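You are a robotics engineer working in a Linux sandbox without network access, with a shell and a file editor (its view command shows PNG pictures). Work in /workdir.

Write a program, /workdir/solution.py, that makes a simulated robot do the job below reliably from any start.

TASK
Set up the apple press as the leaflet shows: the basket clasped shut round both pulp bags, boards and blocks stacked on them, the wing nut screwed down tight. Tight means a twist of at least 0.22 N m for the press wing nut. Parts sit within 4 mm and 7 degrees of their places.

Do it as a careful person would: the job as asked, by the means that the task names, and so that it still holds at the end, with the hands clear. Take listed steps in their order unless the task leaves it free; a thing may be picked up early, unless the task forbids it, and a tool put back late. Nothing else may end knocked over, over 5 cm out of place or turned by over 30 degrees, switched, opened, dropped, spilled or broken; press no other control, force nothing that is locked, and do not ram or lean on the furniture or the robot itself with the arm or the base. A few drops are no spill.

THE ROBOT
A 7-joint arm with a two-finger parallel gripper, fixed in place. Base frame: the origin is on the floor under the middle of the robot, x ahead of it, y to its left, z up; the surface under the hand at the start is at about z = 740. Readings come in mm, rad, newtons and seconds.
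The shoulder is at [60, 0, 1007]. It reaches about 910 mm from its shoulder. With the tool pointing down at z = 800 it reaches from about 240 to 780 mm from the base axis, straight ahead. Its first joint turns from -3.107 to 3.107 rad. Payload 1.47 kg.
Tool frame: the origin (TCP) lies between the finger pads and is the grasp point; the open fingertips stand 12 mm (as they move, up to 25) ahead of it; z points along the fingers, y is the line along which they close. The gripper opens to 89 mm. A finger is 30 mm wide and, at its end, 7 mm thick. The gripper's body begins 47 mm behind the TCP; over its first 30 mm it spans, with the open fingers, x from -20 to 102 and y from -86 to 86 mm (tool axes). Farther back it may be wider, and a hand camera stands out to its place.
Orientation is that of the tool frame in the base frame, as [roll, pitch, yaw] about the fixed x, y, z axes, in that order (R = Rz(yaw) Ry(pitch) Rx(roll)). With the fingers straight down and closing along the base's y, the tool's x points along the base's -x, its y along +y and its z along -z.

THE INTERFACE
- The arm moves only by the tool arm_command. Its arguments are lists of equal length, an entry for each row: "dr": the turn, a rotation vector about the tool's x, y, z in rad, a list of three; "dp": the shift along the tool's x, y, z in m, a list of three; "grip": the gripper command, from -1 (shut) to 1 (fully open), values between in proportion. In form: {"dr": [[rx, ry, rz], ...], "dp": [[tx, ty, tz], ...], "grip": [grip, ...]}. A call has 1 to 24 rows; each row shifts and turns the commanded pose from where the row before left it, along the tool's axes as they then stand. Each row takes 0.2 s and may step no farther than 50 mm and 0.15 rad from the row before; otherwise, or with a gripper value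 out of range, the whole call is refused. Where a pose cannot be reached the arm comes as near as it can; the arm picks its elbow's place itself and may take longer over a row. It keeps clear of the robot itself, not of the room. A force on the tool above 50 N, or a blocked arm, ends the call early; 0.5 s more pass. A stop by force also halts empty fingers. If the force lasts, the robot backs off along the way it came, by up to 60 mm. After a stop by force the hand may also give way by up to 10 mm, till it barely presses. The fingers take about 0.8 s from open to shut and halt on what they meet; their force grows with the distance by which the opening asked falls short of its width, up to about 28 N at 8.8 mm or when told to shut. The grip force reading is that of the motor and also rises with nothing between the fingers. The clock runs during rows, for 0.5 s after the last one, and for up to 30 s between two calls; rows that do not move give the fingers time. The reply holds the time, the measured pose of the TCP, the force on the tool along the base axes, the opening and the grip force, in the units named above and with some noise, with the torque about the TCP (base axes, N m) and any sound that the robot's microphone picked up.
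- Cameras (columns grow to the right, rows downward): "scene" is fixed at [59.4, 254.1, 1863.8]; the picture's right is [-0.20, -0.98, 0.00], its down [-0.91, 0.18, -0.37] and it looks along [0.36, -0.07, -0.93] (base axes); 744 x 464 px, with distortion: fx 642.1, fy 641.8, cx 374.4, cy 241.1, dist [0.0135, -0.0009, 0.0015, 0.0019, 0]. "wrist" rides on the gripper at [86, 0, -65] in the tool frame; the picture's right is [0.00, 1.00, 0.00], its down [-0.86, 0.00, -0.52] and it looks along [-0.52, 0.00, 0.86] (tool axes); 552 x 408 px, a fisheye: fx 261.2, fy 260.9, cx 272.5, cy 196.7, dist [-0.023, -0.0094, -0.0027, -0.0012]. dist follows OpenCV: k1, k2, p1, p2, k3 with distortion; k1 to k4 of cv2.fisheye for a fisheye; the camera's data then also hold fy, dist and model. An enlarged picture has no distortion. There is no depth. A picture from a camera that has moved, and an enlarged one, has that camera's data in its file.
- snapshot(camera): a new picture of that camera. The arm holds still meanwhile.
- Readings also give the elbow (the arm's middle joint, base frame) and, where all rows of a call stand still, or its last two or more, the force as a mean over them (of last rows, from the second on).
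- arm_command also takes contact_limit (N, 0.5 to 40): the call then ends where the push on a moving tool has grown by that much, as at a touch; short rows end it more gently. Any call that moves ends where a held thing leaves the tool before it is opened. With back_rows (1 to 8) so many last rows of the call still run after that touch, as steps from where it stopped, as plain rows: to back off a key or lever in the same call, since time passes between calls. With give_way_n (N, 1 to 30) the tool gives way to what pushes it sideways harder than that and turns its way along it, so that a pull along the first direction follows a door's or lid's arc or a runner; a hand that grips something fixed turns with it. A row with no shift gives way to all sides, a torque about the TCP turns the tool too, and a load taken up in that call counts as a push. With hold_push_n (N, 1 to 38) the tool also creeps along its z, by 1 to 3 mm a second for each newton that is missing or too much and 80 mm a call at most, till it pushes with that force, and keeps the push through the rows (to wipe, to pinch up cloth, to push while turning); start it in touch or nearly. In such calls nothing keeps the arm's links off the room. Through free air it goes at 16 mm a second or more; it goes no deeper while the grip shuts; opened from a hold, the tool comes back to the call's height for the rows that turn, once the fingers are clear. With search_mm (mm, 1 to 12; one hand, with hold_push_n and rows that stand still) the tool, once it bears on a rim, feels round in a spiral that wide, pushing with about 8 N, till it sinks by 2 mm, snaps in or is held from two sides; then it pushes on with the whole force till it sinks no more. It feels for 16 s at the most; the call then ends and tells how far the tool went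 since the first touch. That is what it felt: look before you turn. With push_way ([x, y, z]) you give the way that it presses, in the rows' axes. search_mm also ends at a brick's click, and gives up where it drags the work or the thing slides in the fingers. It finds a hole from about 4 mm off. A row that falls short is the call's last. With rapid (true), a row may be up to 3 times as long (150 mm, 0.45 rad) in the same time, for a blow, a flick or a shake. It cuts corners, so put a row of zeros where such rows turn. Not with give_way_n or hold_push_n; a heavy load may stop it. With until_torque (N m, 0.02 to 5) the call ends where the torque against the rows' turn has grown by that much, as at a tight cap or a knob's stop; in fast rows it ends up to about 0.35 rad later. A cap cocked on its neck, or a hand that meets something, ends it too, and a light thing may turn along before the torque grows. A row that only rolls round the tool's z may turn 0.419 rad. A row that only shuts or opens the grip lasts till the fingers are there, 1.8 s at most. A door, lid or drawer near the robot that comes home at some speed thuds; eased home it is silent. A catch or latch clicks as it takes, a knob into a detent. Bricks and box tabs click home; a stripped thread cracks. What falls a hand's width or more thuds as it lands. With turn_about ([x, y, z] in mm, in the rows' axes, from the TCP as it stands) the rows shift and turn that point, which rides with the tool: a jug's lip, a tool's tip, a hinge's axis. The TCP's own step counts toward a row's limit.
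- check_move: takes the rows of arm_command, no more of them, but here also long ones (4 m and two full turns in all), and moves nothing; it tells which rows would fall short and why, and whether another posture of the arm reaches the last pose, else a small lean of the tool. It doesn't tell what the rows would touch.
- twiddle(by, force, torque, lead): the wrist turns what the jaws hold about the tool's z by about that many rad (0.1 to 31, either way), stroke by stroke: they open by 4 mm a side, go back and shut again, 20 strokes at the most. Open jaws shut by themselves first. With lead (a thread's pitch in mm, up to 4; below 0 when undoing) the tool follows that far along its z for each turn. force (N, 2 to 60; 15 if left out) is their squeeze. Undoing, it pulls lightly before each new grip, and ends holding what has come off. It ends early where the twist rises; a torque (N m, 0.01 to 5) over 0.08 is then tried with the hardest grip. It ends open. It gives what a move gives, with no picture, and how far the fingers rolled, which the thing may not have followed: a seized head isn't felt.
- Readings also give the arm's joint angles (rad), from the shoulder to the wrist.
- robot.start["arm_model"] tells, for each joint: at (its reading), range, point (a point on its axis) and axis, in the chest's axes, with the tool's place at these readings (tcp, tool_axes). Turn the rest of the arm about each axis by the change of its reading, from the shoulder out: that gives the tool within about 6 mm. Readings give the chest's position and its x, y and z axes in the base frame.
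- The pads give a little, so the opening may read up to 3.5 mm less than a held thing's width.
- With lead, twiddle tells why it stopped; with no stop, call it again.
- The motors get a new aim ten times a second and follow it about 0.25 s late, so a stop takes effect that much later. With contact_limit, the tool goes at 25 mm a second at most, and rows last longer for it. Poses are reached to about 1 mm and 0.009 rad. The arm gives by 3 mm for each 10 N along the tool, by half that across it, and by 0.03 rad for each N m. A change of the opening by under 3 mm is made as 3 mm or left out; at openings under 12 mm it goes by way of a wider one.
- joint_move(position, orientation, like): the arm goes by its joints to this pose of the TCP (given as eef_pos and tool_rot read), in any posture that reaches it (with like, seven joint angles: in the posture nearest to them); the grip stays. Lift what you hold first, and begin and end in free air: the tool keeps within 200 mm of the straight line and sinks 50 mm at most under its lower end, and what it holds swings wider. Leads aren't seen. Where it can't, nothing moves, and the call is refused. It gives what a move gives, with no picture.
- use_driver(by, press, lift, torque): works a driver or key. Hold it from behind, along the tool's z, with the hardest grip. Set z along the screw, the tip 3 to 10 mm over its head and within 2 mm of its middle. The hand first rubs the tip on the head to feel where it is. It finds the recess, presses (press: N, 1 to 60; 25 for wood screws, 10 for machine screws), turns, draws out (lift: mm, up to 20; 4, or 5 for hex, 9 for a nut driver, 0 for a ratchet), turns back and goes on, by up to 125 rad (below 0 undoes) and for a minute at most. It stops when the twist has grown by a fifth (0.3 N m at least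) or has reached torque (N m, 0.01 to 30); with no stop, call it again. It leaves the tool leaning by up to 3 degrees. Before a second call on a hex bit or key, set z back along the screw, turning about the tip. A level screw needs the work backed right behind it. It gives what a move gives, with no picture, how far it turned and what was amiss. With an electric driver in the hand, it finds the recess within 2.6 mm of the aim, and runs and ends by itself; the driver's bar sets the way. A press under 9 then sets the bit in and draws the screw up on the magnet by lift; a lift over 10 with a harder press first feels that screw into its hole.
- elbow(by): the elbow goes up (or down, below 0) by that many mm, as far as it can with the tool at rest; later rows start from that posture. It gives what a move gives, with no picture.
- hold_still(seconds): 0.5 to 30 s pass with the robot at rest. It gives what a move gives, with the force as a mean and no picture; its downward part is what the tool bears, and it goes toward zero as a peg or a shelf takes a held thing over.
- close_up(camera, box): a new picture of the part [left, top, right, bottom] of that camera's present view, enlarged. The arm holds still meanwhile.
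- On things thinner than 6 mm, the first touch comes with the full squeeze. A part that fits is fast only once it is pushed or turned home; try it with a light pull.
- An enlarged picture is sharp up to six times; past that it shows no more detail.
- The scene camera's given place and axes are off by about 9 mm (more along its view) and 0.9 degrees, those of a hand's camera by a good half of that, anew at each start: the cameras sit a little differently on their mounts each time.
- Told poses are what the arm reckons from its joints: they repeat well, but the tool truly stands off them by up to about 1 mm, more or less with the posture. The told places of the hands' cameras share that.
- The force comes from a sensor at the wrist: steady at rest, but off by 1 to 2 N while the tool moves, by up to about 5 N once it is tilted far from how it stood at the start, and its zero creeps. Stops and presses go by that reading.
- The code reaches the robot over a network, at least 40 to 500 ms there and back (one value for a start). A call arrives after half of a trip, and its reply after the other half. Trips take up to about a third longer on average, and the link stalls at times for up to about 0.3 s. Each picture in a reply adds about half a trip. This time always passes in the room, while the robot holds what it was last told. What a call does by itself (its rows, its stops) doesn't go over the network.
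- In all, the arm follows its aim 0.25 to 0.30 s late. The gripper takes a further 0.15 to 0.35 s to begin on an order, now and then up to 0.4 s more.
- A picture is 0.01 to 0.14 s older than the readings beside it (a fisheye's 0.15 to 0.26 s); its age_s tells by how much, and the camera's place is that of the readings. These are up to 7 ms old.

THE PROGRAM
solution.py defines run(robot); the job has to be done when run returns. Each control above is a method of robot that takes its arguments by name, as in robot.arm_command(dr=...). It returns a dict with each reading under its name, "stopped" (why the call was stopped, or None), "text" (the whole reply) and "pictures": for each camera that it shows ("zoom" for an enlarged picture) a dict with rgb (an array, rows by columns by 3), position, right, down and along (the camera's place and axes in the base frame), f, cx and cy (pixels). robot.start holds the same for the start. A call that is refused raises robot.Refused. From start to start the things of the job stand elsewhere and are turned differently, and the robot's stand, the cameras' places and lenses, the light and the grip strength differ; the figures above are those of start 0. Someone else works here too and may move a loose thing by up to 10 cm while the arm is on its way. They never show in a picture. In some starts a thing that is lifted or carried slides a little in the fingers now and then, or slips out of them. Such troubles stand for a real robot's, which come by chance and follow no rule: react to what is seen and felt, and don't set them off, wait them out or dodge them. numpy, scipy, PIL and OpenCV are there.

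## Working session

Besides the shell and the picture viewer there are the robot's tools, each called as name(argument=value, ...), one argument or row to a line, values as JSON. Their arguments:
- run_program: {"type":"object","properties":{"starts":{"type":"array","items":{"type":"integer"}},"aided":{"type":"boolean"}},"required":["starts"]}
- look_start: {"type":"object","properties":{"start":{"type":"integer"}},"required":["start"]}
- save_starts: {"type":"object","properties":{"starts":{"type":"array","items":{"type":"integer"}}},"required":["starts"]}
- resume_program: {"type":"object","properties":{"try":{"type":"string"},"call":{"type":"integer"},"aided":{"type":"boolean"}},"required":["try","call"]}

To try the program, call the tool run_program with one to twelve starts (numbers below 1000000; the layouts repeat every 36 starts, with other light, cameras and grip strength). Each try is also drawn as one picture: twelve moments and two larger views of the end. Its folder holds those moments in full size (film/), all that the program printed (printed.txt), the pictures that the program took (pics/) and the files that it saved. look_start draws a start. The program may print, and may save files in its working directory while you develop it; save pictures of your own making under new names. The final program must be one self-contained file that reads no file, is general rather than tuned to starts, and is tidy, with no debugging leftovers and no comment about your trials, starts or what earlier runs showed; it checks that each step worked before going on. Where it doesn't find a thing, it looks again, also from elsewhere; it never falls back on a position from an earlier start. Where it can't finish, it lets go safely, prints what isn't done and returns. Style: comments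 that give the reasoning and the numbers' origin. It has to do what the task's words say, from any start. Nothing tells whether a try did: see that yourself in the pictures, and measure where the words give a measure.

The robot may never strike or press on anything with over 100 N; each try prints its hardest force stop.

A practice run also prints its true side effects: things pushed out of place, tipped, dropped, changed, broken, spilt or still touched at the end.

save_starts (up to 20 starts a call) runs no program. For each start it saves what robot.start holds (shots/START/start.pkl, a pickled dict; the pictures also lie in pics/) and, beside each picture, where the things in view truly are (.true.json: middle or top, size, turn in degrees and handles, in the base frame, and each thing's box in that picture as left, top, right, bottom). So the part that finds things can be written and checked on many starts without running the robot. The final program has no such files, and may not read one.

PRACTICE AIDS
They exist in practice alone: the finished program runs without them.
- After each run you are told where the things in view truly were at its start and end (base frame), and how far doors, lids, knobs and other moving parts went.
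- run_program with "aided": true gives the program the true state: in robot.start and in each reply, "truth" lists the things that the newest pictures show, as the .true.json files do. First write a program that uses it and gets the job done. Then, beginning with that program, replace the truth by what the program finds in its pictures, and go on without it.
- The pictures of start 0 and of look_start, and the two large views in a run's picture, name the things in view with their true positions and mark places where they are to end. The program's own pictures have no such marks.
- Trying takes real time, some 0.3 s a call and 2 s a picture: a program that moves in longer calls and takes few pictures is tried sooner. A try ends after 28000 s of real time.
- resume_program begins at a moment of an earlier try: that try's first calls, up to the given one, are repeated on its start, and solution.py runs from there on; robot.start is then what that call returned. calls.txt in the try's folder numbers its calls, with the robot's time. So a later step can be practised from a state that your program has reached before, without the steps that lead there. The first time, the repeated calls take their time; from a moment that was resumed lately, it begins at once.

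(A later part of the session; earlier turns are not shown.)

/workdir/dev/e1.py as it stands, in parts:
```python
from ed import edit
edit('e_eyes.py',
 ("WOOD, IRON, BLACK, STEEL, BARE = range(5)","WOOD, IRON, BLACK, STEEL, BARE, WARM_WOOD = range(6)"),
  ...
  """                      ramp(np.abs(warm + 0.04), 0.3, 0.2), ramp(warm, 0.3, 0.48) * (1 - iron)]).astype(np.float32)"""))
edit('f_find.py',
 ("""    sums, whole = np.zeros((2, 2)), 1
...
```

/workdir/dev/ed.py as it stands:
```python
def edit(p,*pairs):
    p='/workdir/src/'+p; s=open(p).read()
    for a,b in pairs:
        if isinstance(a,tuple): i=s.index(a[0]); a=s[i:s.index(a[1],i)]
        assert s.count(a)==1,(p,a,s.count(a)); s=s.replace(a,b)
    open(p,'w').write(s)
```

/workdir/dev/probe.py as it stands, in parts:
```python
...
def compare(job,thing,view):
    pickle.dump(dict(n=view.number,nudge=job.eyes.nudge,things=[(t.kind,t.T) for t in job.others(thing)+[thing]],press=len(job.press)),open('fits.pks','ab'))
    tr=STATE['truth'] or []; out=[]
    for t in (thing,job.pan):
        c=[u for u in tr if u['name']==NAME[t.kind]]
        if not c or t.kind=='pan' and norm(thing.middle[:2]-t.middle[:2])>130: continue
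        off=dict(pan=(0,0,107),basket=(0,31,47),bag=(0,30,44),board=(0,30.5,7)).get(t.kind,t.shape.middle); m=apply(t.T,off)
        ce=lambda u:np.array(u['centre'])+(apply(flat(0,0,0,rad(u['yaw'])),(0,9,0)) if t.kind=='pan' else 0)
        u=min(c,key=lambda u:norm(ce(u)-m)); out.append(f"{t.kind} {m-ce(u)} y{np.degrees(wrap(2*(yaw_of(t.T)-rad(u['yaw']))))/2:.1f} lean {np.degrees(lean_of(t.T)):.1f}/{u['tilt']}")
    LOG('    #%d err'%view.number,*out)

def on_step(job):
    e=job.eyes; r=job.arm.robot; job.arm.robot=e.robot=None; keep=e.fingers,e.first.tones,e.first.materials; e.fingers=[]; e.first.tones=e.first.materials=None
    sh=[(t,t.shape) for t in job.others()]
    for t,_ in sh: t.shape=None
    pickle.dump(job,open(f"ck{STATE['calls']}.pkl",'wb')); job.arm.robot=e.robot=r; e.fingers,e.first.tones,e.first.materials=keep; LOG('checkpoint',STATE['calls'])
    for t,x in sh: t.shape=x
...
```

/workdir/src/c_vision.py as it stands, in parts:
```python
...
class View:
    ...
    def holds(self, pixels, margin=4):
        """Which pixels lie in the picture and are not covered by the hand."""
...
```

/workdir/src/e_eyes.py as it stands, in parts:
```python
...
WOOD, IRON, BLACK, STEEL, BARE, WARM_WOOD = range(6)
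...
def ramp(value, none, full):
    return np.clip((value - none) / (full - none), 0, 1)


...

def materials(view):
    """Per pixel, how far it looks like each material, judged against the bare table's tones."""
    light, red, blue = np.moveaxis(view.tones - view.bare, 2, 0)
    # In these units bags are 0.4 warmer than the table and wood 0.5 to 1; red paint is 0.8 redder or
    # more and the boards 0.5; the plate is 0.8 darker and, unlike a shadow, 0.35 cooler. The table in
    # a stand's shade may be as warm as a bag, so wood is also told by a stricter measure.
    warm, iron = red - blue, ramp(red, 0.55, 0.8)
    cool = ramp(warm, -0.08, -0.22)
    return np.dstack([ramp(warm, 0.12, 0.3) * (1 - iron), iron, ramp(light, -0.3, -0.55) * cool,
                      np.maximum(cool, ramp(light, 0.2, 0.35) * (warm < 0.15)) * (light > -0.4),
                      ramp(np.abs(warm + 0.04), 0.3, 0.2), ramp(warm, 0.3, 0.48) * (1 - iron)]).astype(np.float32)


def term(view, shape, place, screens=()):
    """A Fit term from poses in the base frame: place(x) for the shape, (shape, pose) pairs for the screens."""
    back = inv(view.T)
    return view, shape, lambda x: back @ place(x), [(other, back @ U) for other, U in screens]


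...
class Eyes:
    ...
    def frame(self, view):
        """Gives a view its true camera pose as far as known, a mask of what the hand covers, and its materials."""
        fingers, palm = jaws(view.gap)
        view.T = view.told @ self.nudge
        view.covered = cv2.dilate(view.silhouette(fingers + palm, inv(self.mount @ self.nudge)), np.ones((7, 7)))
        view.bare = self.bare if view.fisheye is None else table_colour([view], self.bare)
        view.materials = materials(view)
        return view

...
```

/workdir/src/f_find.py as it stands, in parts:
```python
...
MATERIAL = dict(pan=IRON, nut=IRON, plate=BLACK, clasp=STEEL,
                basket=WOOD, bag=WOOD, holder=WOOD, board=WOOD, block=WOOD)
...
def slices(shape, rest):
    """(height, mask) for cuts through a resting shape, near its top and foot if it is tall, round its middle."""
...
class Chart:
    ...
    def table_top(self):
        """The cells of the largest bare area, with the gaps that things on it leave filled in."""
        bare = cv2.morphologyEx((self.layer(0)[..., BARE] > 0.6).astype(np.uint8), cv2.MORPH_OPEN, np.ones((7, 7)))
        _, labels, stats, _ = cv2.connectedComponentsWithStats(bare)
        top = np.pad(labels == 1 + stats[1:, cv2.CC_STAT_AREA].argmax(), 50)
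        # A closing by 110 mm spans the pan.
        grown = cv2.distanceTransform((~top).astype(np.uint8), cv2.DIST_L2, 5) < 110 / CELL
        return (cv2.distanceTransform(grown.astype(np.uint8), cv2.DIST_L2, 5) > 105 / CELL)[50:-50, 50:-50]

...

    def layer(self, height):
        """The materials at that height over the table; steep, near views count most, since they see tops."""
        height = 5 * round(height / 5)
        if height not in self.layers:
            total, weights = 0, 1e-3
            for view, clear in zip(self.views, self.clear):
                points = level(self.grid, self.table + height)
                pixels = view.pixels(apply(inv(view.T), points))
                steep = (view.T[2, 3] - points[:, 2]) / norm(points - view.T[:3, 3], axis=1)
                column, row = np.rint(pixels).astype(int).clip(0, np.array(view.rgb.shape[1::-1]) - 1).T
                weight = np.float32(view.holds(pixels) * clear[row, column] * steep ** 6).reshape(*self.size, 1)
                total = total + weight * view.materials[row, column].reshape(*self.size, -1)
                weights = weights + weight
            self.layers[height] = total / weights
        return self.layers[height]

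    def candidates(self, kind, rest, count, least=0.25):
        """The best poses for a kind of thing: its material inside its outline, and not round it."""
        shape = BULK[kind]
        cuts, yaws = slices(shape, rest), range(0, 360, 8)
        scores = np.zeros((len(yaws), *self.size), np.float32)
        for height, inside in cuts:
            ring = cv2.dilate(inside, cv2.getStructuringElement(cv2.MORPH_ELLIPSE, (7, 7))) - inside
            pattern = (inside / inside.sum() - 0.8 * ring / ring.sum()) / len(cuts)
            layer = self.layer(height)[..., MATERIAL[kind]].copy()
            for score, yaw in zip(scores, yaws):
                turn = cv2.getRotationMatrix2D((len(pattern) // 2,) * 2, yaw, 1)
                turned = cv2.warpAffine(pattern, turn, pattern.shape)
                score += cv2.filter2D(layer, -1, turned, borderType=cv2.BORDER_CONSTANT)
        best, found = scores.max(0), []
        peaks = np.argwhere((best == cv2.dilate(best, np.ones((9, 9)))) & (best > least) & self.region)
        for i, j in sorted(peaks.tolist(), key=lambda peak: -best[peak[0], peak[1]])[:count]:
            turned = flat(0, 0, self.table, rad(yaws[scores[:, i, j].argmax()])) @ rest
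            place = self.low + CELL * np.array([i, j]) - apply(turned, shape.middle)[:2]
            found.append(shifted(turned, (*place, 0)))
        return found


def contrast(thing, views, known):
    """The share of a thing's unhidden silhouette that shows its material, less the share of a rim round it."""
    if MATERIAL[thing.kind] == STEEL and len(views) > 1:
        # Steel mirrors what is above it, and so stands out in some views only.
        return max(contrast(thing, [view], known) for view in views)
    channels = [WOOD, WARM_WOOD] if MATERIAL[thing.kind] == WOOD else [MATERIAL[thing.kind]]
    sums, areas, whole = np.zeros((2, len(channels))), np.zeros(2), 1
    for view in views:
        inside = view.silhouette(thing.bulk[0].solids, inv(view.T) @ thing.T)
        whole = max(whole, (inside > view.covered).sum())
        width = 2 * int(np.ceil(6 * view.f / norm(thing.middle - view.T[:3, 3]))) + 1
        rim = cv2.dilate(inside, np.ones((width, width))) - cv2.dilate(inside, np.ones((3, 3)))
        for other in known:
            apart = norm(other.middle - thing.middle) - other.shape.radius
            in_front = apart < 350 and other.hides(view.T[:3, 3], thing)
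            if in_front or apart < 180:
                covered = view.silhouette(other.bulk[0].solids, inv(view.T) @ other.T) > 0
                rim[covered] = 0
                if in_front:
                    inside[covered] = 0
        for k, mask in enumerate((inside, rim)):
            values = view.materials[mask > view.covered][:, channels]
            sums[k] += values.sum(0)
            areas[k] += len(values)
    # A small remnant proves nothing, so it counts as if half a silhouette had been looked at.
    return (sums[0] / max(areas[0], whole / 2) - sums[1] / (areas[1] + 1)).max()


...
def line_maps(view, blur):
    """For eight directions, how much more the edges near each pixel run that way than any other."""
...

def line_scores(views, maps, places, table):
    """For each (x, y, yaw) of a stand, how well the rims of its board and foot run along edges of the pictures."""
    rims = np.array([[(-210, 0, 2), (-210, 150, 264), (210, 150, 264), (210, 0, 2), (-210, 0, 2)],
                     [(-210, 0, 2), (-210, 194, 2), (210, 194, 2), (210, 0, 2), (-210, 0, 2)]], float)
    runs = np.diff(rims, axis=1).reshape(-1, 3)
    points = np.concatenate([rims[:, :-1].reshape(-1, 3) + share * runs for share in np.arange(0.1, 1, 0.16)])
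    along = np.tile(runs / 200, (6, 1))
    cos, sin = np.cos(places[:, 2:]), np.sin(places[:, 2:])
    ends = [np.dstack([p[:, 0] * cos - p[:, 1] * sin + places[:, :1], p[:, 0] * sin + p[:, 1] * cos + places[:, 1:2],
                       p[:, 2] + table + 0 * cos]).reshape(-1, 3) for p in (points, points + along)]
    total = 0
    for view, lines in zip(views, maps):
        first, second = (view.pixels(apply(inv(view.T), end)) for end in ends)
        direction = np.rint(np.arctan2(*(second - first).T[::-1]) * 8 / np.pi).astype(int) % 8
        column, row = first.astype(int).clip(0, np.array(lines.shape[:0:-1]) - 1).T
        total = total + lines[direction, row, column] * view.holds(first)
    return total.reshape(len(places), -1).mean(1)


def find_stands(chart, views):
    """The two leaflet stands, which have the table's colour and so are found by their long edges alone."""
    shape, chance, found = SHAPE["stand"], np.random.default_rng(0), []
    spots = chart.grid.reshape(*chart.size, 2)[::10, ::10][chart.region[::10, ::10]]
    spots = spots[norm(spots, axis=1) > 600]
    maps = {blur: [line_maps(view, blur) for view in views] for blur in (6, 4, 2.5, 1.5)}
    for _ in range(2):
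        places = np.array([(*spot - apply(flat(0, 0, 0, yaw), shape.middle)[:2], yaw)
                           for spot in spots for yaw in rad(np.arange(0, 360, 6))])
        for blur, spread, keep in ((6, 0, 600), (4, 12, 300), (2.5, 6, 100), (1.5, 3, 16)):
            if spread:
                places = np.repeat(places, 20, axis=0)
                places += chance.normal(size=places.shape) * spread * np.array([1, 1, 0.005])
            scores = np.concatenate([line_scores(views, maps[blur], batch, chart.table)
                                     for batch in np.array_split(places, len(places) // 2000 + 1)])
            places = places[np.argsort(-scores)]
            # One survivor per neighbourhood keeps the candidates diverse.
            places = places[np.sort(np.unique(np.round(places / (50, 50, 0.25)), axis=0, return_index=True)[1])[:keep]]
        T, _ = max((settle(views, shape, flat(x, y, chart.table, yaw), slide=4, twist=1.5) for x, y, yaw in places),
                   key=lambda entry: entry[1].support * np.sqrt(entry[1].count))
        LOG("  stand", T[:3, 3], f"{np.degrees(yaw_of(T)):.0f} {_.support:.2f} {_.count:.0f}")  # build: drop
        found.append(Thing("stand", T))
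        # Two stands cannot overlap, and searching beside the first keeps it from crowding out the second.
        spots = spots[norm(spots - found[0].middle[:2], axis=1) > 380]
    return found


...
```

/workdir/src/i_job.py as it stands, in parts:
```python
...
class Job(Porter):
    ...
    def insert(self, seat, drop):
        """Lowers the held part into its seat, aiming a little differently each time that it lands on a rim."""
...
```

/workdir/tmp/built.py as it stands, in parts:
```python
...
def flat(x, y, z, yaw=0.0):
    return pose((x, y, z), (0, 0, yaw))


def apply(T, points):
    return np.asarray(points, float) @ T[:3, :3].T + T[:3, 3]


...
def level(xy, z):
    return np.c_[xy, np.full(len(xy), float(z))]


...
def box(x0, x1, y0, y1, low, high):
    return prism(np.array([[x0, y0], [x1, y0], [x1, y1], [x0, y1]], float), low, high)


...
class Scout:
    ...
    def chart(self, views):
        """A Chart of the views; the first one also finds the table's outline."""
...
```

```bash
cd /workdir && grep -n "materials\|\.layer(" src/*.py dev/probe.py dev/ov.py | cut -c1-150 && python - <<'EOF'
import sys; sys.path.insert(0,'dev')
from ed import edit
edit('e_eyes.py',
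('''def materials(view):
    """Per pixel, how far it looks like each material, judged against the bare table's tones."""
    light, red, blue = np.moveaxis(view.tones - view.bare, 2, 0)
''','''def materials(view, pixels):
    """How far some pixels, given as an index, look like each material, judged against the bare table's tones."""
    light, red, blue = (view.tones[pixels] - view.bare).T
'''),
(('    return np.dstack([ramp(warm, 0.12, 0.3)','\n\n\ndef term('),
'''    return np.array([ramp(warm, 0.12, 0.3) * (1 - iron), iron, ramp(light, -0.3, -0.55) * cool,
                     np.maximum(cool, ramp(light, 0.2, 0.35) * (warm < 0.15)) * (light > -0.4),
                     ramp(np.abs(warm + 0.04), 0.3, 0.2), ramp(warm, 0.3, 0.48) * (1 - iron)])'''),
("        view.materials = materials(view)\n",""),
("as far as known, a mask of what the hand covers, and its materials.","as far as known, a mask of what the hand covers, and the table's tones."))
edit('f_find.py',
("(self.layer(0)[..., BARE] > 0.6)","(self.layer(0, BARE) > 0.6)"),
(('    def layer(self, height):','    def candidates('),
'''    def layer(self, height, material):
        """A material's share at that height over the table; steep, near views count most, since they see tops."""
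        height = 5 * round(height / 5)
        if (height, material) not in self.layers:
            points = level(self.grid, self.table + height)
            total, weights = np.zeros((2, len(points)), np.float32)
            for view, clear in zip(self.views, self.clear):
                pixels = view.pixels(apply(inv(view.T), points))
                shown = view.holds(pixels)
                column, row = np.rint(pixels[shown]).astype(int).T
                rays = view.T[:3, 3] - points[shown]
                weight = clear[row, column] * (rays[:, 2] / norm(rays, axis=1)) ** 6
                total[shown] += weight * materials(view, (row, column))[material]
                weights[shown] += weight
            self.layers[height, material] = (total / (weights + 1e-3)).reshape(self.size)
        return self.layers[height, material]

'''),
(('        shape = BULK[kind]\n        cuts, yaws','        peaks = '),
'''        shape, cuts, found = BULK[kind], [], []
        for height, inside in slices(shape, rest):
            ring = cv2.dilate(inside, cv2.getStructuringElement(cv2.MORPH_ELLIPSE, (7, 7))) - inside
            cuts.append((self.layer(height, MATERIAL[kind]), inside / inside.sum() - 0.8 * ring / ring.sum()))
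        best, yaws = np.full(self.size, -1, np.float32), np.zeros(self.size)
        for yaw in range(0, 360, 8):
            score = 0
            for layer, pattern in cuts:
                turn = cv2.getRotationMatrix2D((len(pattern) // 2,) * 2, yaw, 1)
                turned = cv2.warpAffine(pattern / len(cuts), turn, pattern.shape)
                score = score + cv2.filter2D(layer, -1, turned, borderType=cv2.BORDER_CONSTANT)
            yaws[score > best] = rad(yaw)
            best = np.maximum(best, score)
'''),
("flat(0, 0, self.table, rad(yaws[scores[:, i, j].argmax()])) @ rest","flat(0, 0, self.table, yaws[i, j]) @ rest"),
('''            values = view.materials[mask > view.covered][:, channels]
            sums[k] += values.sum(0)
            areas[k] += len(values)
''','''            values = materials(view, mask > view.covered)[channels]
            sums[k] += values.sum(1)
            areas[k] += values.shape[1]
'''),
("    maps = {blur: [line_maps(view, blur) for view in views] for blur in (6, 4, 2.5, 1.5)}\n",""),
('''            scores = np.concatenate([line_scores(views, maps[blur], batch, chart.table)
                                     for batch in np.array_split(places, len(places) // 2000 + 1)])
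''','''            scores = 0
            for view in views:
                lines, batches = line_maps(view, blur), np.array_split(places, len(places) // 2000 + 1)
                scores = scores + np.concatenate([line_scores(view, lines, batch, chart.table) for batch in batches])
'''),
('''def line_scores(views, maps, places, table):
    """For each (x, y, yaw) of a stand, how well the rims of its board and foot run along edges of the pictures."""''',
'''def line_scores(view, lines, places, table):
    """For each (x, y, yaw) of a stand, how well the rims of its board and foot run along edges of a picture."""'''),
(('    total = 0\n    for view, lines in zip(views, maps):','\n\n\ndef find_stands'),
'''    first, second = (view.pixels(apply(inv(view.T), end)) for end in ends)
    direction = np.rint(np.arctan2(*(second - first).T[::-1]) * 8 / np.pi).astype(int) % 8
    column, row = first.astype(int).clip(0, np.array(lines.shape[:0:-1]) - 1).T
    return (lines[direction, row, column] * view.holds(first)).reshape(len(places), -1).mean(1)'''))
s=open('dev/probe.py').read()
s=s.replace("keep=e.fingers,e.first.tones,e.first.materials; e.fingers=[]; e.first.tones=e.first.materials=None","keep=e.fingers,e.first.tones; e.fingers=[]; e.first.tones=None").replace("e.fingers,e.first.tones,e.first.materials=keep","e.fingers,e.first.tones=keep")
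open('dev/probe.py','w').write(s)
EOF
cat dev/ov.py | head -20; cd dev; OMP_NUM_THREADS=1 python t47.py
```

```text
src/a_geometry.py:95:# How the materials differ from the table in the logarithms of brightness, redness and blueness (measured).
src/e_eyes.py:30:def materials(view):
src/e_eyes.py:81:        """Gives a view its true camera pose as far as known, a mask of what the hand covers, and its materials."""
src/e_eyes.py:86:        view.materials = materials(view)
src/f_find.py:60:        bare = cv2.morphologyEx((self.layer(0)[..., BARE] > 0.6).astype(np.uint8), cv2.MORPH_OPEN, np.ones((7, 7)))
src/f_find.py:78:        """The materials at that height over the table; steep, near views count most, since they see tops."""
src/f_find.py:88:                total = total + weight * view.materials[row, column].reshape(*self.size, -1)
src/f_find.py:101:            layer = self.layer(height)[..., MATERIAL[kind]].copy()
src/f_find.py:136:            values = view.materials[mask > view.covered][:, channels]
dev/probe.py:25:    e=job.eyes; r=job.arm.robot; job.arm.robot=e.robot=None; keep=e.fingers,e.first.tones,e.first.materials; e.fingers=[]; e.first.ton
dev/probe.py:28:    pickle.dump(job,open(f"ck{STATE['calls']}.pkl",'wb')); job.arm.robot=e.robot=r; e.fingers,e.first.tones,e.first.materials=keep; LO
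from dv import *
def fits(run):
    out={}
    with open(f'/workdir/runs/{run}/fits.pks','rb') as f:
        while True:
            try: d=pickle.load(f); out[d['n']]=d
            except EOFError: return out
def view_of(run,n,P=None,F=None):
    P=P or stream(run); F=F or fits(run); f=Fake(run); f.pics=P; e=Eyes(f,f); e.nudge=F[min(F,key=lambda k:abs(k-n))]['nudge']; f.gap=P[n]['gap']; f.T=P[n].get('arm',View(P[n]).told@inv(e.mount)); return e._view(P[n]),e
if __name__=='__main__':
    run=sys.argv[1]; P=stream(run); F=fits(run); ims=[]; up=float(sys.argv[2])
    for a in sys.argv[3:]:
        n=int(a.rstrip('r')); v,e=view_of(run,n,P,F); im=cv2.resize(bright(v.rgb,.8),None,fx=up,fy=up,interpolation=cv2.INTER_CUBIC)
        if n in F and not a.endswith('r'):
            th=[(SHAPE[k],inv(v.T)@T) for k,T in F[n]['things'] if k!='stand']
            for i,(sh,T) in enumerate(th): im=draw(v,sh,T,th[:i]+th[i+1:],up=up,img=im)
        cv2.putText(im,str(n),(5,20),0,.7,(255,0,0),2); ims.append(im)
    mont(ims,'/workdir/tmp/a.png',min(len(ims),max(1,int(1700/552/up))))
libs                     rss 77 peak 77
import                   rss 84 peak 84
views                    held 25 peak 176 rss 254  3s
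chart                    held 33 peak 88 rss 261  1s
(np.int64(557), np.int64(648))
pan                      held 34 peak 91 rss 270  5s
stands                   held 25 peak 72 rss 273  51s
[array([908. , 469.9]), array([421. , 717.1])] [array([908. , 469.9]), array([421. , 717.1])]
gather                   held 25 peak 99 rss 271  65s
[('bag', 141.0, 651.0), ('bag', 252.0, 712.0), ('basket', 281.0, 518.0), ('basket', 385.0, 625.0), ('block', 522.0, 231.0), ('block', 572.0, 314.0), ('block', 655.0, 229.0), ('block', 792.0, 185.0), ('board', 19.0, 678.0), ('board', 171.0, 474.0), ('clasp', 687.0, 127.0), ('clasp', 736.0, 116.0), ('holder', 711.0, 122.0), ('nut', 599.0, 56.0), ('plate', 355.0, 303.0)]
plan                     held 27 peak 31 rss 271  6s
```

```bash
cd /workdir && rm -rf runs/047_* && python - <<'EOF'
s=open('dev/probe.py').read()
s=s.replace("    tr=STATE['truth']\n    if tr and any","    import resource; LOG('peak MB',resource.getrusage(0).ru_maxrss//1024)\n    tr=STATE['truth']\n    if tr and any")
open('dev/probe.py','w').write(s)
EOF
python dev/build.py tmp/built.py; awk 'length>120{print FILENAME":"FNR": "length": "$0}' tmp/built.py
```

```text
2254 lines, longest 120
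```

run_program(
  starts=[108,112,113,115,116,117,121,122,124,125],
  aided=true,
)

```text
start 108: the program ran to its end; ended at 1409 s after 590 calls; force stops 0; side effects: none; picture: runs/049_start108/film.png
truly, at the start (base frame, mm): press pan middle [499.0, 162.0, 847.0], turned -90.0 degrees; basket half middle [454.0, 396.0, 787.0], turned -87.0 degrees; steel clasp middle [521.0, -236.0, 769.0], turned -106.0 degrees; apple pulp bag middle [574.0, 514.0, 784.0], turned -21.0 degrees; half-moon board middle [298.0, 348.0, 747.0], turned -82.0 degrees; basket half middle [588.0, 367.0, 787.0], turned -86.0 degrees; steel clasp middle [507.0, -284.0, 769.0], turned -106.0 degrees; apple pulp bag middle [367.0, 399.0, 784.0], turned -90.0 degrees; half-moon board middle [415.0, 565.0, 747.0], turned 166.0 degrees; press block middle [409.0, -142.0, 750.0], turned 133.0 degrees; press block middle [455.0, 10.0, 750.0], turned 4.0 degrees; press block middle [385.0, -251.0, 750.0], turned -30.0 degrees; press block middle [442.0, -348.0, 750.0], turned -171.0 degrees; thrust plate middle [552.0, -118.0, 748.0], turned 98.0 degrees; press wing nut middle [334.0, -12.0, 752.0], turned 63.0 degrees
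truly, at the end (base frame, mm): press pan middle [553.0, 129.0, 847.0], turned -85.0 degrees; basket half middle [595.0, 133.0, 829.0], turned -85.0 degrees; steel clasp middle [557.0, 201.0, 863.0], turned -82.0 degrees; apple pulp bag middle [591.0, 133.0, 826.0], turned -86.0 degrees; half-moon board middle [533.0, 127.0, 877.0], turned 95.0 degrees; basket half middle [531.0, 127.0, 829.0], turned 95.0 degrees; steel clasp middle [570.0, 59.0, 863.0], turned 96.0 degrees; apple pulp bag middle [532.0, 128.0, 826.0], turned 92.0 degrees; half-moon board middle [594.0, 133.0, 877.0], turned -86.0 degrees; press block middle [565.0, 109.0, 894.0], turned -175.0 degrees; press block middle [563.0, 152.0, 894.0], turned 5.0 degrees; press block middle [543.0, 127.0, 914.0], turned -85.0 degrees; press block middle [584.0, 132.0, 914.0], turned 95.0 degrees; thrust plate middle [562.0, 130.0, 932.0], turned -168.0 degrees; press wing nut middle [563.0, 130.0, 952.0], turned 101.0 degrees
FINAL half(0,2,0,0d) clasp(-1,-1,0,3d) bag(-1,-1,0,-1d) board(0,-1,0,0d) half(0,0,0,0d) clasp(-1,2,0,1d) bag(1,0,0,-3d) board(0,2,0,-1d) block(0,1,0,0d) block(1,-3,0,0d) block(-1,-2,0,0d) block(0,1,0,0d) plate(0,0,0,0d) nut(0,1,0,0d)

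start 112: the program ran to its end; ended at 1488 s after 597 calls; force stops 0; side effects: none; picture: runs/049_start112/film.png
truly, at the start (base frame, mm): press pan middle [537.0, 7.0, 847.0], turned -94.0 degrees; basket half middle [448.0, 201.0, 787.0], turned -85.0 degrees; steel clasp middle [538.0, -308.0, 769.0], turned -85.0 degrees; apple pulp bag middle [507.0, 426.0, 784.0], turned 81.0 degrees; half-moon board middle [287.0, 148.0, 747.0], turned 91.0 degrees; basket half middle [555.0, 258.0, 787.0], turned -73.0 degrees; steel clasp middle [543.0, -358.0, 769.0], turned -85.0 degrees; apple pulp bag middle [396.0, 439.0, 784.0], turned -123.0 degrees; half-moon board middle [367.0, 300.0, 747.0], turned -85.0 degrees; press block middle [508.0, -184.0, 750.0], turned 132.0 degrees; press block middle [351.0, -104.0, 750.0], turned -9.0 degrees; press block middle [401.0, -199.0, 750.0], turned 23.0 degrees; press block middle [619.0, -161.0, 750.0], turned -82.0 degrees; thrust plate middle [337.0, -3.0, 748.0], turned 84.0 degrees; press wing nut middle [443.0, -390.0, 752.0], turned 128.0 degrees
truly, at the end (base frame, mm): press pan middle [537.0, 7.0, 847.0], turned -94.0 degrees; basket half middle [514.0, 9.0, 829.0], turned 87.0 degrees; steel clasp middle [550.0, 79.0, 863.0], turned 86.0 degrees; half-moon board middle [576.0, 4.0, 877.0], turned -94.0 degrees; basket half middle [578.0, 5.0, 829.0], turned -93.0 degrees; steel clasp middle [543.0, -64.0, 863.0], turned 85.0 degrees; apple pulp bag middle [577.0, 7.0, 826.0], turned -95.0 degrees; half-moon board middle [515.0, 10.0, 877.0], turned 87.0 degrees; press block middle [544.0, -14.0, 894.0], turned 176.0 degrees; press block middle [525.0, 9.0, 914.0],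 turned 84.0 degrees; press block middle [566.0, 7.0, 914.0], turned 85.0 degrees; press block middle [549.0, 26.0, 894.0], turned -7.0 degrees; thrust plate middle [546.0, 6.0, 932.0], turned 166.0 degrees; press wing nut middle [546.0, 7.0, 952.0], turned -123.0 degrees
FINAL half(0,1,0,1d) clasp(1,1,0,0d) bag(3,-1,0,2d) board(0,0,0,0d) half(-1,1,0,1d) clasp(-2,2,0,-1d) bag(-3,1,0,-1d) board(1,1,0,1d) block(-1,-1,0,0d) block(1,0,0,-2d) block(-2,-1,0,-1d) block(-1,-2,0,-3d) plate(0,0,0,0d) nut(-1,0,0,0d)

start 113: the program ran to its end; ended at 1354 s after 567 calls; force stops 0; side effects: none; picture: runs/049_start113/film.png
truly, at the start (base frame, mm): press pan middle [410.0, 428.0, 847.0], turned -135.0 degrees; basket half middle [180.0, 512.0, 787.0], turned -39.0 degrees; steel clasp middle [682.0, 255.0, 769.0], turned -62.0 degrees; apple pulp bag middle [83.0, 823.0, 784.0], turned 25.0 degrees; half-moon board middle [161.0, 399.0, 747.0], turned -29.0 degrees; basket half middle [271.0, 652.0, 787.0], turned 117.0 degrees; steel clasp middle [706.0, 211.0, 769.0], turned -62.0 degrees; apple pulp bag middle [107.0, 672.0, 784.0], turned -126.0 degrees; half-moon board middle [-18.0, 581.0, 747.0], turned 75.0 degrees; press block middle [413.0, 237.0, 750.0], turned -136.0 degrees; press block middle [498.0, 158.0, 750.0], turned -22.0 degrees; press block middle [622.0, 106.0, 750.0], turned 124.0 degrees; press block middle [836.0, 125.0, 750.0], turned -179.0 degrees; thrust plate middle [530.0, 294.0, 748.0], turned -102.0 degrees; press wing nut middle [273.0, 264.0, 752.0], turned 156.0 degrees
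truly, at the end (base frame, mm): press pan middle [410.0, 428.0, 847.0], turned -135.0 degrees; basket half middle [393.0, 444.0, 829.0], turned 46.0 degrees; steel clasp middle [366.0, 371.0, 863.0], turned 46.0 degrees; apple pulp bag middle [395.0, 442.0, 826.0], turned 45.0 degrees; half-moon board middle [395.0, 444.0, 877.0], turned 45.0 degrees; basket half middle [439.0, 399.0, 829.0], turned -135.0 degrees; steel clasp middle [466.0, 473.0, 863.0], turned 46.0 degrees; apple pulp bag middle [438.0, 400.0, 826.0], turned -136.0 degrees; half-moon board middle [439.0, 400.0, 877.0], turned -135.0 degrees; press block middle [432.0, 436.0, 894.0], turned -46.0 degrees; press block middle [402.0, 407.0, 894.0], turned -46.0 degrees; press block middle [403.0, 438.0, 914.0], turned -137.0 degrees; press block middle [432.0, 406.0, 914.0], turned -138.0 degrees; thrust plate middle [417.0, 421.0, 932.0], turned -62.0 degrees; press wing nut middle [417.0, 422.0, 952.0], turned -73.0 degrees
FINAL half(-1,1,0,1d) clasp(-1,0,0,1d) bag(-1,0,0,0d) board(1,0,0,0d) half(0,1,0,0d) clasp(-1,1,0,1d) bag(0,1,0,-1d) board(-1,1,0,0d) block(0,-1,0,-1d) block(0,0,0,-1d) block(2,0,0,-2d) block(0,1,0,-3d) plate(0,1,0,0d) nut(-1,0,0,0d)

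start 115: the program ran to its end; ended at 1475 s after 609 calls; force stops 0; side effects: none; picture: runs/049_start115/film.png
truly, at the start (base frame, mm): press pan middle [551.0, -50.0, 847.0], turned -90.0 degrees; basket half middle [407.0, 104.0, 787.0], turned 7.0 degrees; steel clasp middle [545.0, -467.0, 769.0], turned -56.0 degrees; apple pulp bag middle [619.0, 352.0, 784.0], turned -135.0 degrees; half-moon board middle [375.0, 250.0, 747.0], turned -69.0 degrees; basket half middle [605.0, 192.0, 787.0], turned 84.0 degrees; steel clasp middle [573.0, -508.0, 769.0], turned -56.0 degrees; apple pulp bag middle [509.0, 350.0, 784.0], turned -98.0 degrees; half-moon board middle [334.0, 394.0, 747.0], turned -113.0 degrees; press block middle [302.0, -1.0, 750.0], turned 51.0 degrees; press block middle [542.0, -247.0, 750.0], turned 77.0 degrees; press block middle [374.0, -57.0, 750.0], turned -91.0 degrees; press block middle [591.0, -357.0, 750.0], turned 55.0 degrees; thrust plate middle [364.0, -212.0, 748.0], turned 37.0 degrees; press wing nut middle [368.0, -387.0, 752.0], turned 35.0 degrees; clasp holder middle [558.0, -487.0, 752.0], turned -56.0 degrees
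truly, at the end (base frame, mm): press pan middle [551.0, -50.0, 847.0], turned -90.0 degrees; basket half middle [592.0, -49.0, 829.0], turned -89.0 degrees; steel clasp middle [561.0, -122.0, 863.0], turned -93.0 degrees; apple pulp bag middle [529.0, -52.0, 826.0], turned 89.0 degrees; half-moon board middle [591.0, -49.0, 877.0], turned -90.0 degrees; basket half middle [528.0, -50.0, 829.0], turned 90.0 degrees; steel clasp middle [560.0, 22.0, 863.0], turned -92.0 degrees; apple pulp bag middle [590.0, -51.0, 826.0], turned -87.0 degrees; half-moon board middle [529.0, -50.0, 877.0], turned 91.0 degrees; press block middle [582.0, -52.0, 914.0], turned 90.0 degrees; press block middle [562.0, -30.0, 894.0], turned 179.0 degrees; press block middle [561.0, -72.0, 894.0], turned 180.0 degrees; press block middle [541.0, -50.0, 914.0], turned -91.0 degrees; thrust plate middle [560.0, -51.0, 932.0], turned -54.0 degrees; press wing nut middle [560.0, -50.0, 952.0], turned 85.0 degrees
FINAL half(-1,1,0,1d) clasp(0,1,0,-3d) bag(-2,1,0,-1d) board(-1,0,0,0d) half(0,1,0,0d) clasp(0,0,0,-2d) bag(1,0,0,3d) board(0,0,0,1d) block(2,1,0,0d) block(-1,-2,0,-1d) block(1,1,0,0d) block(0,-2,0,-1d) plate(1,0,0,0d) nut(0,0,0,0d)

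start 116: the program ran to its end; ended at 1963 s after 793 calls; force stops 0; side effects: none; picture: runs/049_start116/film.png
truly, at the start (base frame, mm): press pan middle [551.0, 100.0, 847.0], turned -90.0 degrees; basket half middle [318.0, 104.0, 787.0], turned 160.0 degrees; steel clasp middle [570.0, -311.0, 769.0], turned -83.0 degrees; apple pulp bag middle [425.0, 658.0, 784.0], turned 10.0 degrees; half-moon board middle [413.0, 256.0, 747.0], turned -155.0 degrees; basket half middle [629.0, 345.0, 787.0], turned -95.0 degrees; steel clasp middle [576.0, -361.0, 769.0], turned -83.0 degrees; apple pulp bag middle [562.0, 590.0, 784.0], turned -21.0 degrees; half-moon board middle [402.0, 488.0, 747.0], turned 166.0 degrees; press block middle [508.0, -43.0, 750.0], turned -26.0 degrees; press block middle [495.0, -285.0, 750.0], turned 58.0 degrees; press block middle [609.0, -108.0, 750.0], turned -32.0 degrees; press block middle [470.0, -138.0, 750.0], turned 69.0 degrees; thrust plate middle [381.0, -74.0, 748.0], turned -69.0 degrees; press wing nut middle [416.0, -359.0, 752.0], turned 92.0 degrees; clasp holder middle [573.0, -335.0, 752.0], turned -83.0 degrees
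truly, at the end (base frame, mm): press pan middle [551.0, 100.0, 847.0], turned -90.0 degrees; basket half middle [592.0, 99.0, 829.0], turned -90.0 degrees; steel clasp middle [559.0, 28.0, 863.0], turned -92.0 degrees; apple pulp bag middle [590.0, 100.0, 826.0], turned -92.0 degrees; half-moon board middle [529.0, 100.0, 877.0], turned 89.0 degrees; basket half middle [527.0, 101.0, 829.0], turned 89.0 degrees; steel clasp middle [560.0, 172.0, 863.0], turned 89.0 degrees; apple pulp bag middle [529.0, 101.0, 826.0], turned 94.0 degrees; half-moon board middle [590.0, 100.0, 877.0], turned -91.0 degrees; press block middle [561.0, 120.0, 894.0], turned 0.0 degrees; press block middle [540.0, 100.0, 914.0], turned -90.0 degrees; press block middle [561.0, 78.0, 894.0], turned 0.0 degrees; press block middle [581.0, 100.0, 914.0], turned 90.0 degrees; thrust plate middle [560.0, 100.0, 932.0], turned -164.0 degrees; press wing nut middle [560.0, 100.0, 952.0], turned 107.0 degrees
FINAL half(1,1,0,0d) clasp(0,-1,0,-2d) bag(0,0,0,-2d) board(0,0,0,-1d) half(1,2,0,-1d) clasp(0,0,0,-1d) bag(1,1,0,4d) board(0,0,0,-1d) block(-1,-1,0,0d) block(0,-1,0,0d) block(1,1,0,0d) block(0,0,0,0d) plate(0,0,0,0d) nut(0,0,0,0d)

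start 117: the program ran to its end; ended at 1334 s after 572 calls; force stops 0; side effects: none; picture: runs/049_start117/film.png
truly, at the start (base frame, mm): press pan middle [550.0, 126.0, 847.0], turned 91.0 degrees; basket half middle [466.0, 321.0, 787.0], turned -88.0 degrees; steel clasp middle [491.0, -262.0, 769.0], turned -111.0 degrees; apple pulp bag middle [601.0, 475.0, 784.0], turned -131.0 degrees; half-moon board middle [301.0, 271.0, 747.0], turned 50.0 degrees; basket half middle [591.0, 326.0, 787.0], turned -86.0 degrees; steel clasp middle [473.0, -309.0, 769.0], turned -111.0 degrees; apple pulp bag middle [462.0, 473.0, 784.0], turned 82.0 degrees; half-moon board middle [359.0, 436.0, 747.0], turned 142.0 degrees; press block middle [395.0, 237.0, 750.0], turned -75.0 degrees; press block middle [569.0, -123.0, 750.0], turned -38.0 degrees; press block middle [421.0, -190.0, 750.0], turned -162.0 degrees; press block middle [444.0, -61.0, 750.0], turned -96.0 degrees; thrust plate middle [340.0, -282.0, 748.0], turned 110.0 degrees; press wing nut middle [336.0, 31.0, 752.0], turned -126.0 degrees; leaflet middle [792.0, 402.0, 873.0], turned -92.0 degrees
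truly, at the end (base frame, mm): press pan middle [550.0, 126.0, 847.0], turned 91.0 degrees; basket half middle [509.0, 126.0, 829.0], turned 91.0 degrees; steel clasp middle [542.0, 55.0, 863.0], turned -89.0 degrees; apple pulp bag middle [571.0, 125.0, 826.0], turned -91.0 degrees; half-moon board middle [511.0, 126.0, 877.0], turned 91.0 degrees; basket half middle [573.0, 127.0, 829.0], turned -89.0 degrees; steel clasp middle [540.0, 199.0, 863.0], turned -88.0 degrees; apple pulp bag middle [512.0, 125.0, 826.0], turned 93.0 degrees; half-moon board middle [573.0, 127.0, 877.0], turned -90.0 degrees; press block middle [543.0, 106.0, 894.0], turned -179.0 degrees; press block middle [563.0, 127.0, 914.0], turned -90.0 degrees; press block middle [520.0, 127.0, 914.0], turned -90.0 degrees; press block middle [542.0, 147.0, 894.0], turned 1.0 degrees; thrust plate middle [542.0, 126.0, 932.0], turned 19.0 degrees; press wing nut middle [541.0, 126.0, 952.0], turned -90.0 degrees
FINAL half(1,1,0,0d) clasp(-1,0,0,0d) bag(1,0,0,-2d) board(1,-1,0,0d) half(-1,1,0,0d) clasp(1,0,0,1d) bag(0,-1,0,2d) board(-1,2,0,-1d) block(-1,2,0,0d) block(-1,1,0,-1d) block(2,0,0,-1d) block(0,-1,0,0d) plate(0,-1,0,0d) nut(0,0,0,0d)

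start 121: the program ran to its end; ended at 1502 s after 531 calls; force stops 0; side effects: none; picture: runs/049_start121/film.png
truly, at the start (base frame, mm): press pan middle [534.0, 51.0, 847.0], turned -87.0 degrees; basket half middle [391.0, 306.0, 787.0], turned 15.0 degrees; steel clasp middle [616.0, -342.0, 769.0], turned -99.0 degrees; apple pulp bag middle [586.0, 505.0, 784.0], turned 92.0 degrees; half-moon board middle [320.0, 125.0, 747.0], turned -107.0 degrees; basket half middle [601.0, 283.0, 787.0], turned -83.0 degrees; steel clasp middle [609.0, -391.0, 769.0], turned -99.0 degrees; apple pulp bag middle [413.0, 526.0, 784.0], turned 178.0 degrees; half-moon board middle [339.0, 440.0, 747.0], turned 165.0 degrees; press block middle [388.0, 113.0, 750.0], turned 95.0 degrees; press block middle [569.0, -137.0, 750.0], turned -100.0 degrees; press block middle [348.0, -218.0, 750.0], turned -22.0 degrees; press block middle [451.0, -315.0, 750.0], turned -165.0 degrees; thrust plate middle [485.0, -218.0, 748.0], turned -14.0 degrees; press wing nut middle [376.0, -124.0, 752.0], turned 175.0 degrees
truly, at the end (base frame, mm): press pan middle [534.0, 51.0, 847.0], turned -87.0 degrees; basket half middle [511.0, 51.0, 829.0], turned 93.0 degrees; steel clasp middle [547.0, -19.0, 863.0], turned -87.0 degrees; apple pulp bag middle [514.0, 50.0, 826.0], turned 95.0 degrees; half-moon board middle [511.0, 51.0, 877.0], turned 93.0 degrees; basket half middle [575.0, 54.0, 829.0], turned -87.0 degrees; steel clasp middle [539.0, 124.0, 863.0], turned -88.0 degrees; apple pulp bag middle [575.0, 54.0, 826.0], turned -86.0 degrees; half-moon board middle [575.0, 53.0, 877.0], turned -87.0 degrees; press block middle [545.0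, 29.0, 894.0], turned 2.0 degrees; press block middle [544.0, 72.0, 894.0], turned -178.0 degrees; press block middle [564.0, 52.0, 914.0], turned 91.0 degrees; press block middle [522.0, 52.0, 914.0], turned -89.0 degrees; thrust plate middle [544.0, 51.0, 932.0], turned -107.0 degrees; press wing nut middle [543.0, 51.0, 952.0], turned -114.0 degrees
FINAL half(1,1,0,0d) clasp(-1,0,0,0d) bag(0,-1,0,2d) board(1,1,0,0d) half(-1,1,0,0d) clasp(1,0,0,-1d) bag(-1,2,0,1d) board(0,2,0,0d) block(2,1,0,-1d) block(-1,-2,0,-1d) block(1,0,0,-2d) block(2,0,0,-2d) plate(1,1,0,0d) nut(0,0,0,0d)

start 122: the program ran to its end; ended at 1294 s after 496 calls; force stops 0; side effects: none; picture: runs/049_start122/film.png
truly, at the start (base frame, mm): press pan middle [545.0, 3.0, 847.0], turned -89.0 degrees; basket half middle [323.0, 426.0, 787.0], turned 91.0 degrees; steel clasp middle [550.0, -314.0, 769.0], turned -86.0 degrees; apple pulp bag middle [405.0, 290.0, 784.0], turned -177.0 degrees; half-moon board middle [367.0, 20.0, 747.0], turned 174.0 degrees; basket half middle [534.0, 211.0, 787.0], turned -94.0 degrees; steel clasp middle [553.0, -364.0, 769.0], turned -86.0 degrees; apple pulp bag middle [548.0, 471.0, 784.0], turned -68.0 degrees; half-moon board middle [405.0, 174.0, 747.0], turned 171.0 degrees; press block middle [634.0, -411.0, 750.0], turned -99.0 degrees; press block middle [367.0, -75.0, 750.0], turned -67.0 degrees; press block middle [427.0, -172.0, 750.0], turned 162.0 degrees; press block middle [478.0, -434.0, 750.0], turned 88.0 degrees; thrust plate middle [382.0, -357.0, 748.0], turned -171.0 degrees; press wing nut middle [534.0, -211.0, 752.0], turned 74.0 degrees
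truly, at the end (base frame, mm): press pan middle [545.0, 3.0, 847.0], turned -89.0 degrees; basket half middle [522.0, 3.0, 829.0], turned 91.0 degrees; steel clasp middle [556.0, -69.0, 863.0], turned -90.0 degrees; apple pulp bag middle [585.0, 5.0, 826.0], turned -88.0 degrees; half-moon board middle [524.0, 4.0, 877.0], turned 91.0 degrees; basket half middle [587.0, 3.0, 829.0], turned -89.0 degrees; steel clasp middle [554.0, 75.0, 863.0], turned -90.0 degrees; apple pulp bag middle [524.0, 5.0, 826.0], turned 90.0 degrees; half-moon board middle [587.0, 3.0, 877.0], turned -89.0 degrees; press block middle [575.0, 4.0, 914.0], turned 91.0 degrees; press block middle [555.0, -18.0, 894.0], turned -179.0 degrees; press block middle [555.0, 25.0, 894.0], turned -179.0 degrees; press block middle [533.0, 3.0, 914.0], turned 91.0 degrees; thrust plate middle [554.0, 3.0, 932.0], turned 90.0 degrees; press wing nut middle [554.0, 3.0, 952.0], turned -98.0 degrees
FINAL half(0,1,0,0d) clasp(0,1,0,-1d) bag(-1,1,0,1d) board(1,-1,0,0d) half(1,2,0,0d) clasp(0,-1,0,-1d) bag(2,0,0,-1d) board(1,2,0,0d) block(0,0,0,0d) block(0,1,0,0d) block(1,-1,0,0d) block(0,0,0,0d) plate(0,0,0,0d) nut(0,0,0,0d)

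start 124: the program ran to its end; ended at 1394 s after 550 calls; force stops 0; side effects: none; picture: runs/049_start124/film.png
truly, at the start (base frame, mm): press pan middle [549.0, 38.0, 847.0], turned -89.0 degrees; basket half middle [480.0, 263.0, 787.0], turned -80.0 degrees; steel clasp middle [586.0, -290.0, 769.0], turned -79.0 degrees; apple pulp bag middle [465.0, 448.0, 784.0], turned 110.0 degrees; half-moon board middle [331.0, 78.0, 747.0], turned 109.0 degrees; basket half middle [642.0, 266.0, 787.0], turned -91.0 degrees; steel clasp middle [596.0, -340.0, 769.0], turned -79.0 degrees; apple pulp bag middle [356.0, 314.0, 784.0], turned 47.0 degrees; half-moon board middle [321.0, 444.0, 747.0], turned -106.0 degrees; press block middle [329.0, -89.0, 750.0], turned 175.0 degrees; press block middle [469.0, -362.0, 750.0], turned 68.0 degrees; press block middle [556.0, -433.0, 750.0], turned -77.0 degrees; press block middle [516.0, -178.0, 750.0], turned 47.0 degrees; thrust plate middle [349.0, -360.0, 748.0], turned -68.0 degrees; press wing nut middle [373.0, -187.0, 752.0], turned 31.0 degrees; clasp holder middle [591.0, -314.0, 752.0], turned -79.0 degrees
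truly, at the end (base frame, mm): press pan middle [549.0, 38.0, 847.0], turned -89.0 degrees; basket half middle [591.0, 39.0, 829.0], turned -89.0 degrees; steel clasp middle [557.0, 110.0, 863.0], turned -88.0 degrees; half-moon board middle [591.0, 40.0, 877.0], turned -89.0 degrees; basket half middle [526.0, 38.0, 829.0], turned 91.0 degrees; steel clasp middle [560.0, -33.0, 863.0], turned 91.0 degrees; apple pulp bag middle [589.0, 40.0, 826.0], turned -87.0 degrees; half-moon board middle [526.0, 38.0, 877.0], turned 92.0 degrees; press block middle [559.0, 59.0, 894.0], turned -180.0 degrees; press block middle [579.0, 38.0, 914.0], turned 89.0 degrees; press block middle [537.0, 41.0, 914.0], turned 89.0 degrees; press block middle [559.0, 17.0, 894.0], turned 1.0 degrees; thrust plate middle [559.0, 38.0, 932.0], turned -161.0 degrees; press wing nut middle [558.0, 38.0, 952.0], turned 31.0 degrees
FINAL half(0,2,0,0d) clasp(0,0,0,1d) bag(-1,0,0,-3d) board(-1,3,0,0d) half(0,1,0,0d) clasp(-1,1,0,0d) bag(-1,1,0,2d) board(0,1,0,1d) block(0,-1,0,-1d) block(1,0,0,-2d) block(3,0,0,-2d) block(0,1,0,0d) plate(0,1,0,0d) nut(0,0,0,0d)

start 125: the program ran to its end; ended at 1814 s after 665 calls; force stops 0; side effects: none; picture: runs/049_start125/film.png
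truly, at the start (base frame, mm): press pan middle [545.0, -21.0, 847.0], turned -92.0 degrees; basket half middle [480.0, 229.0, 787.0], turned -100.0 degrees; steel clasp middle [560.0, -376.0, 769.0], turned -90.0 degrees; apple pulp bag middle [587.0, 476.0, 784.0], turned 37.0 degrees; half-moon board middle [354.0, 175.0, 747.0], turned 7.0 degrees; basket half middle [602.0, 231.0, 787.0], turned 66.0 degrees; steel clasp middle [560.0, -426.0, 769.0], turned -90.0 degrees; apple pulp bag middle [460.0, 475.0, 784.0], turned -129.0 degrees; half-moon board middle [365.0, 317.0, 747.0], turned 104.0 degrees; press block middle [490.0, -370.0, 750.0], turned 65.0 degrees; press block middle [388.0, 78.0, 750.0], turned 113.0 degrees; press block middle [596.0, -181.0, 750.0], turned -22.0 degrees; press block middle [632.0, -382.0, 750.0], turned 85.0 degrees; thrust plate middle [427.0, -193.0, 748.0], turned -59.0 degrees; press wing nut middle [386.0, -329.0, 752.0], turned 134.0 degrees
truly, at the end (base frame, mm): press pan middle [545.0, -21.0, 847.0], turned -92.0 degrees; basket half middle [586.0, -22.0, 829.0], turned -92.0 degrees; steel clasp middle [551.0, -92.0, 863.0], turned -92.0 degrees; apple pulp bag middle [525.0, -20.0, 826.0], turned 89.0 degrees; half-moon board middle [522.0, -21.0, 877.0], turned 88.0 degrees; basket half middle [521.0, -20.0, 829.0], turned 88.0 degrees; steel clasp middle [555.0, 51.0, 863.0], turned -92.0 degrees; apple pulp bag middle [583.0, -22.0, 826.0], turned -90.0 degrees; half-moon board middle [586.0, -22.0, 877.0], turned -92.0 degrees; press block middle [532.0, -19.0, 914.0], turned 87.0 degrees; press block middle [552.0, -42.0, 894.0], turned -2.0 degrees; press block middle [555.0, 1.0, 894.0],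 turned -2.0 degrees; press block middle [573.0, -22.0, 914.0], turned -93.0 degrees; thrust plate middle [554.0, -20.0, 932.0], turned 26.0 degrees; press wing nut middle [554.0, -21.0, 952.0], turned -123.0 degrees
FINAL half(0,1,0,0d) clasp(-1,-1,0,0d) bag(0,-1,0,1d) board(-1,1,0,0d) half(0,2,0,0d) clasp(0,2,0,0d) bag(0,-1,0,2d) board(0,2,0,0d) block(2,1,0,-1d) block(0,-1,0,0d) block(1,0,0,0d) block(0,-2,0,-1d) plate(-1,0,0,0d) nut(0,0,0,0d)
```

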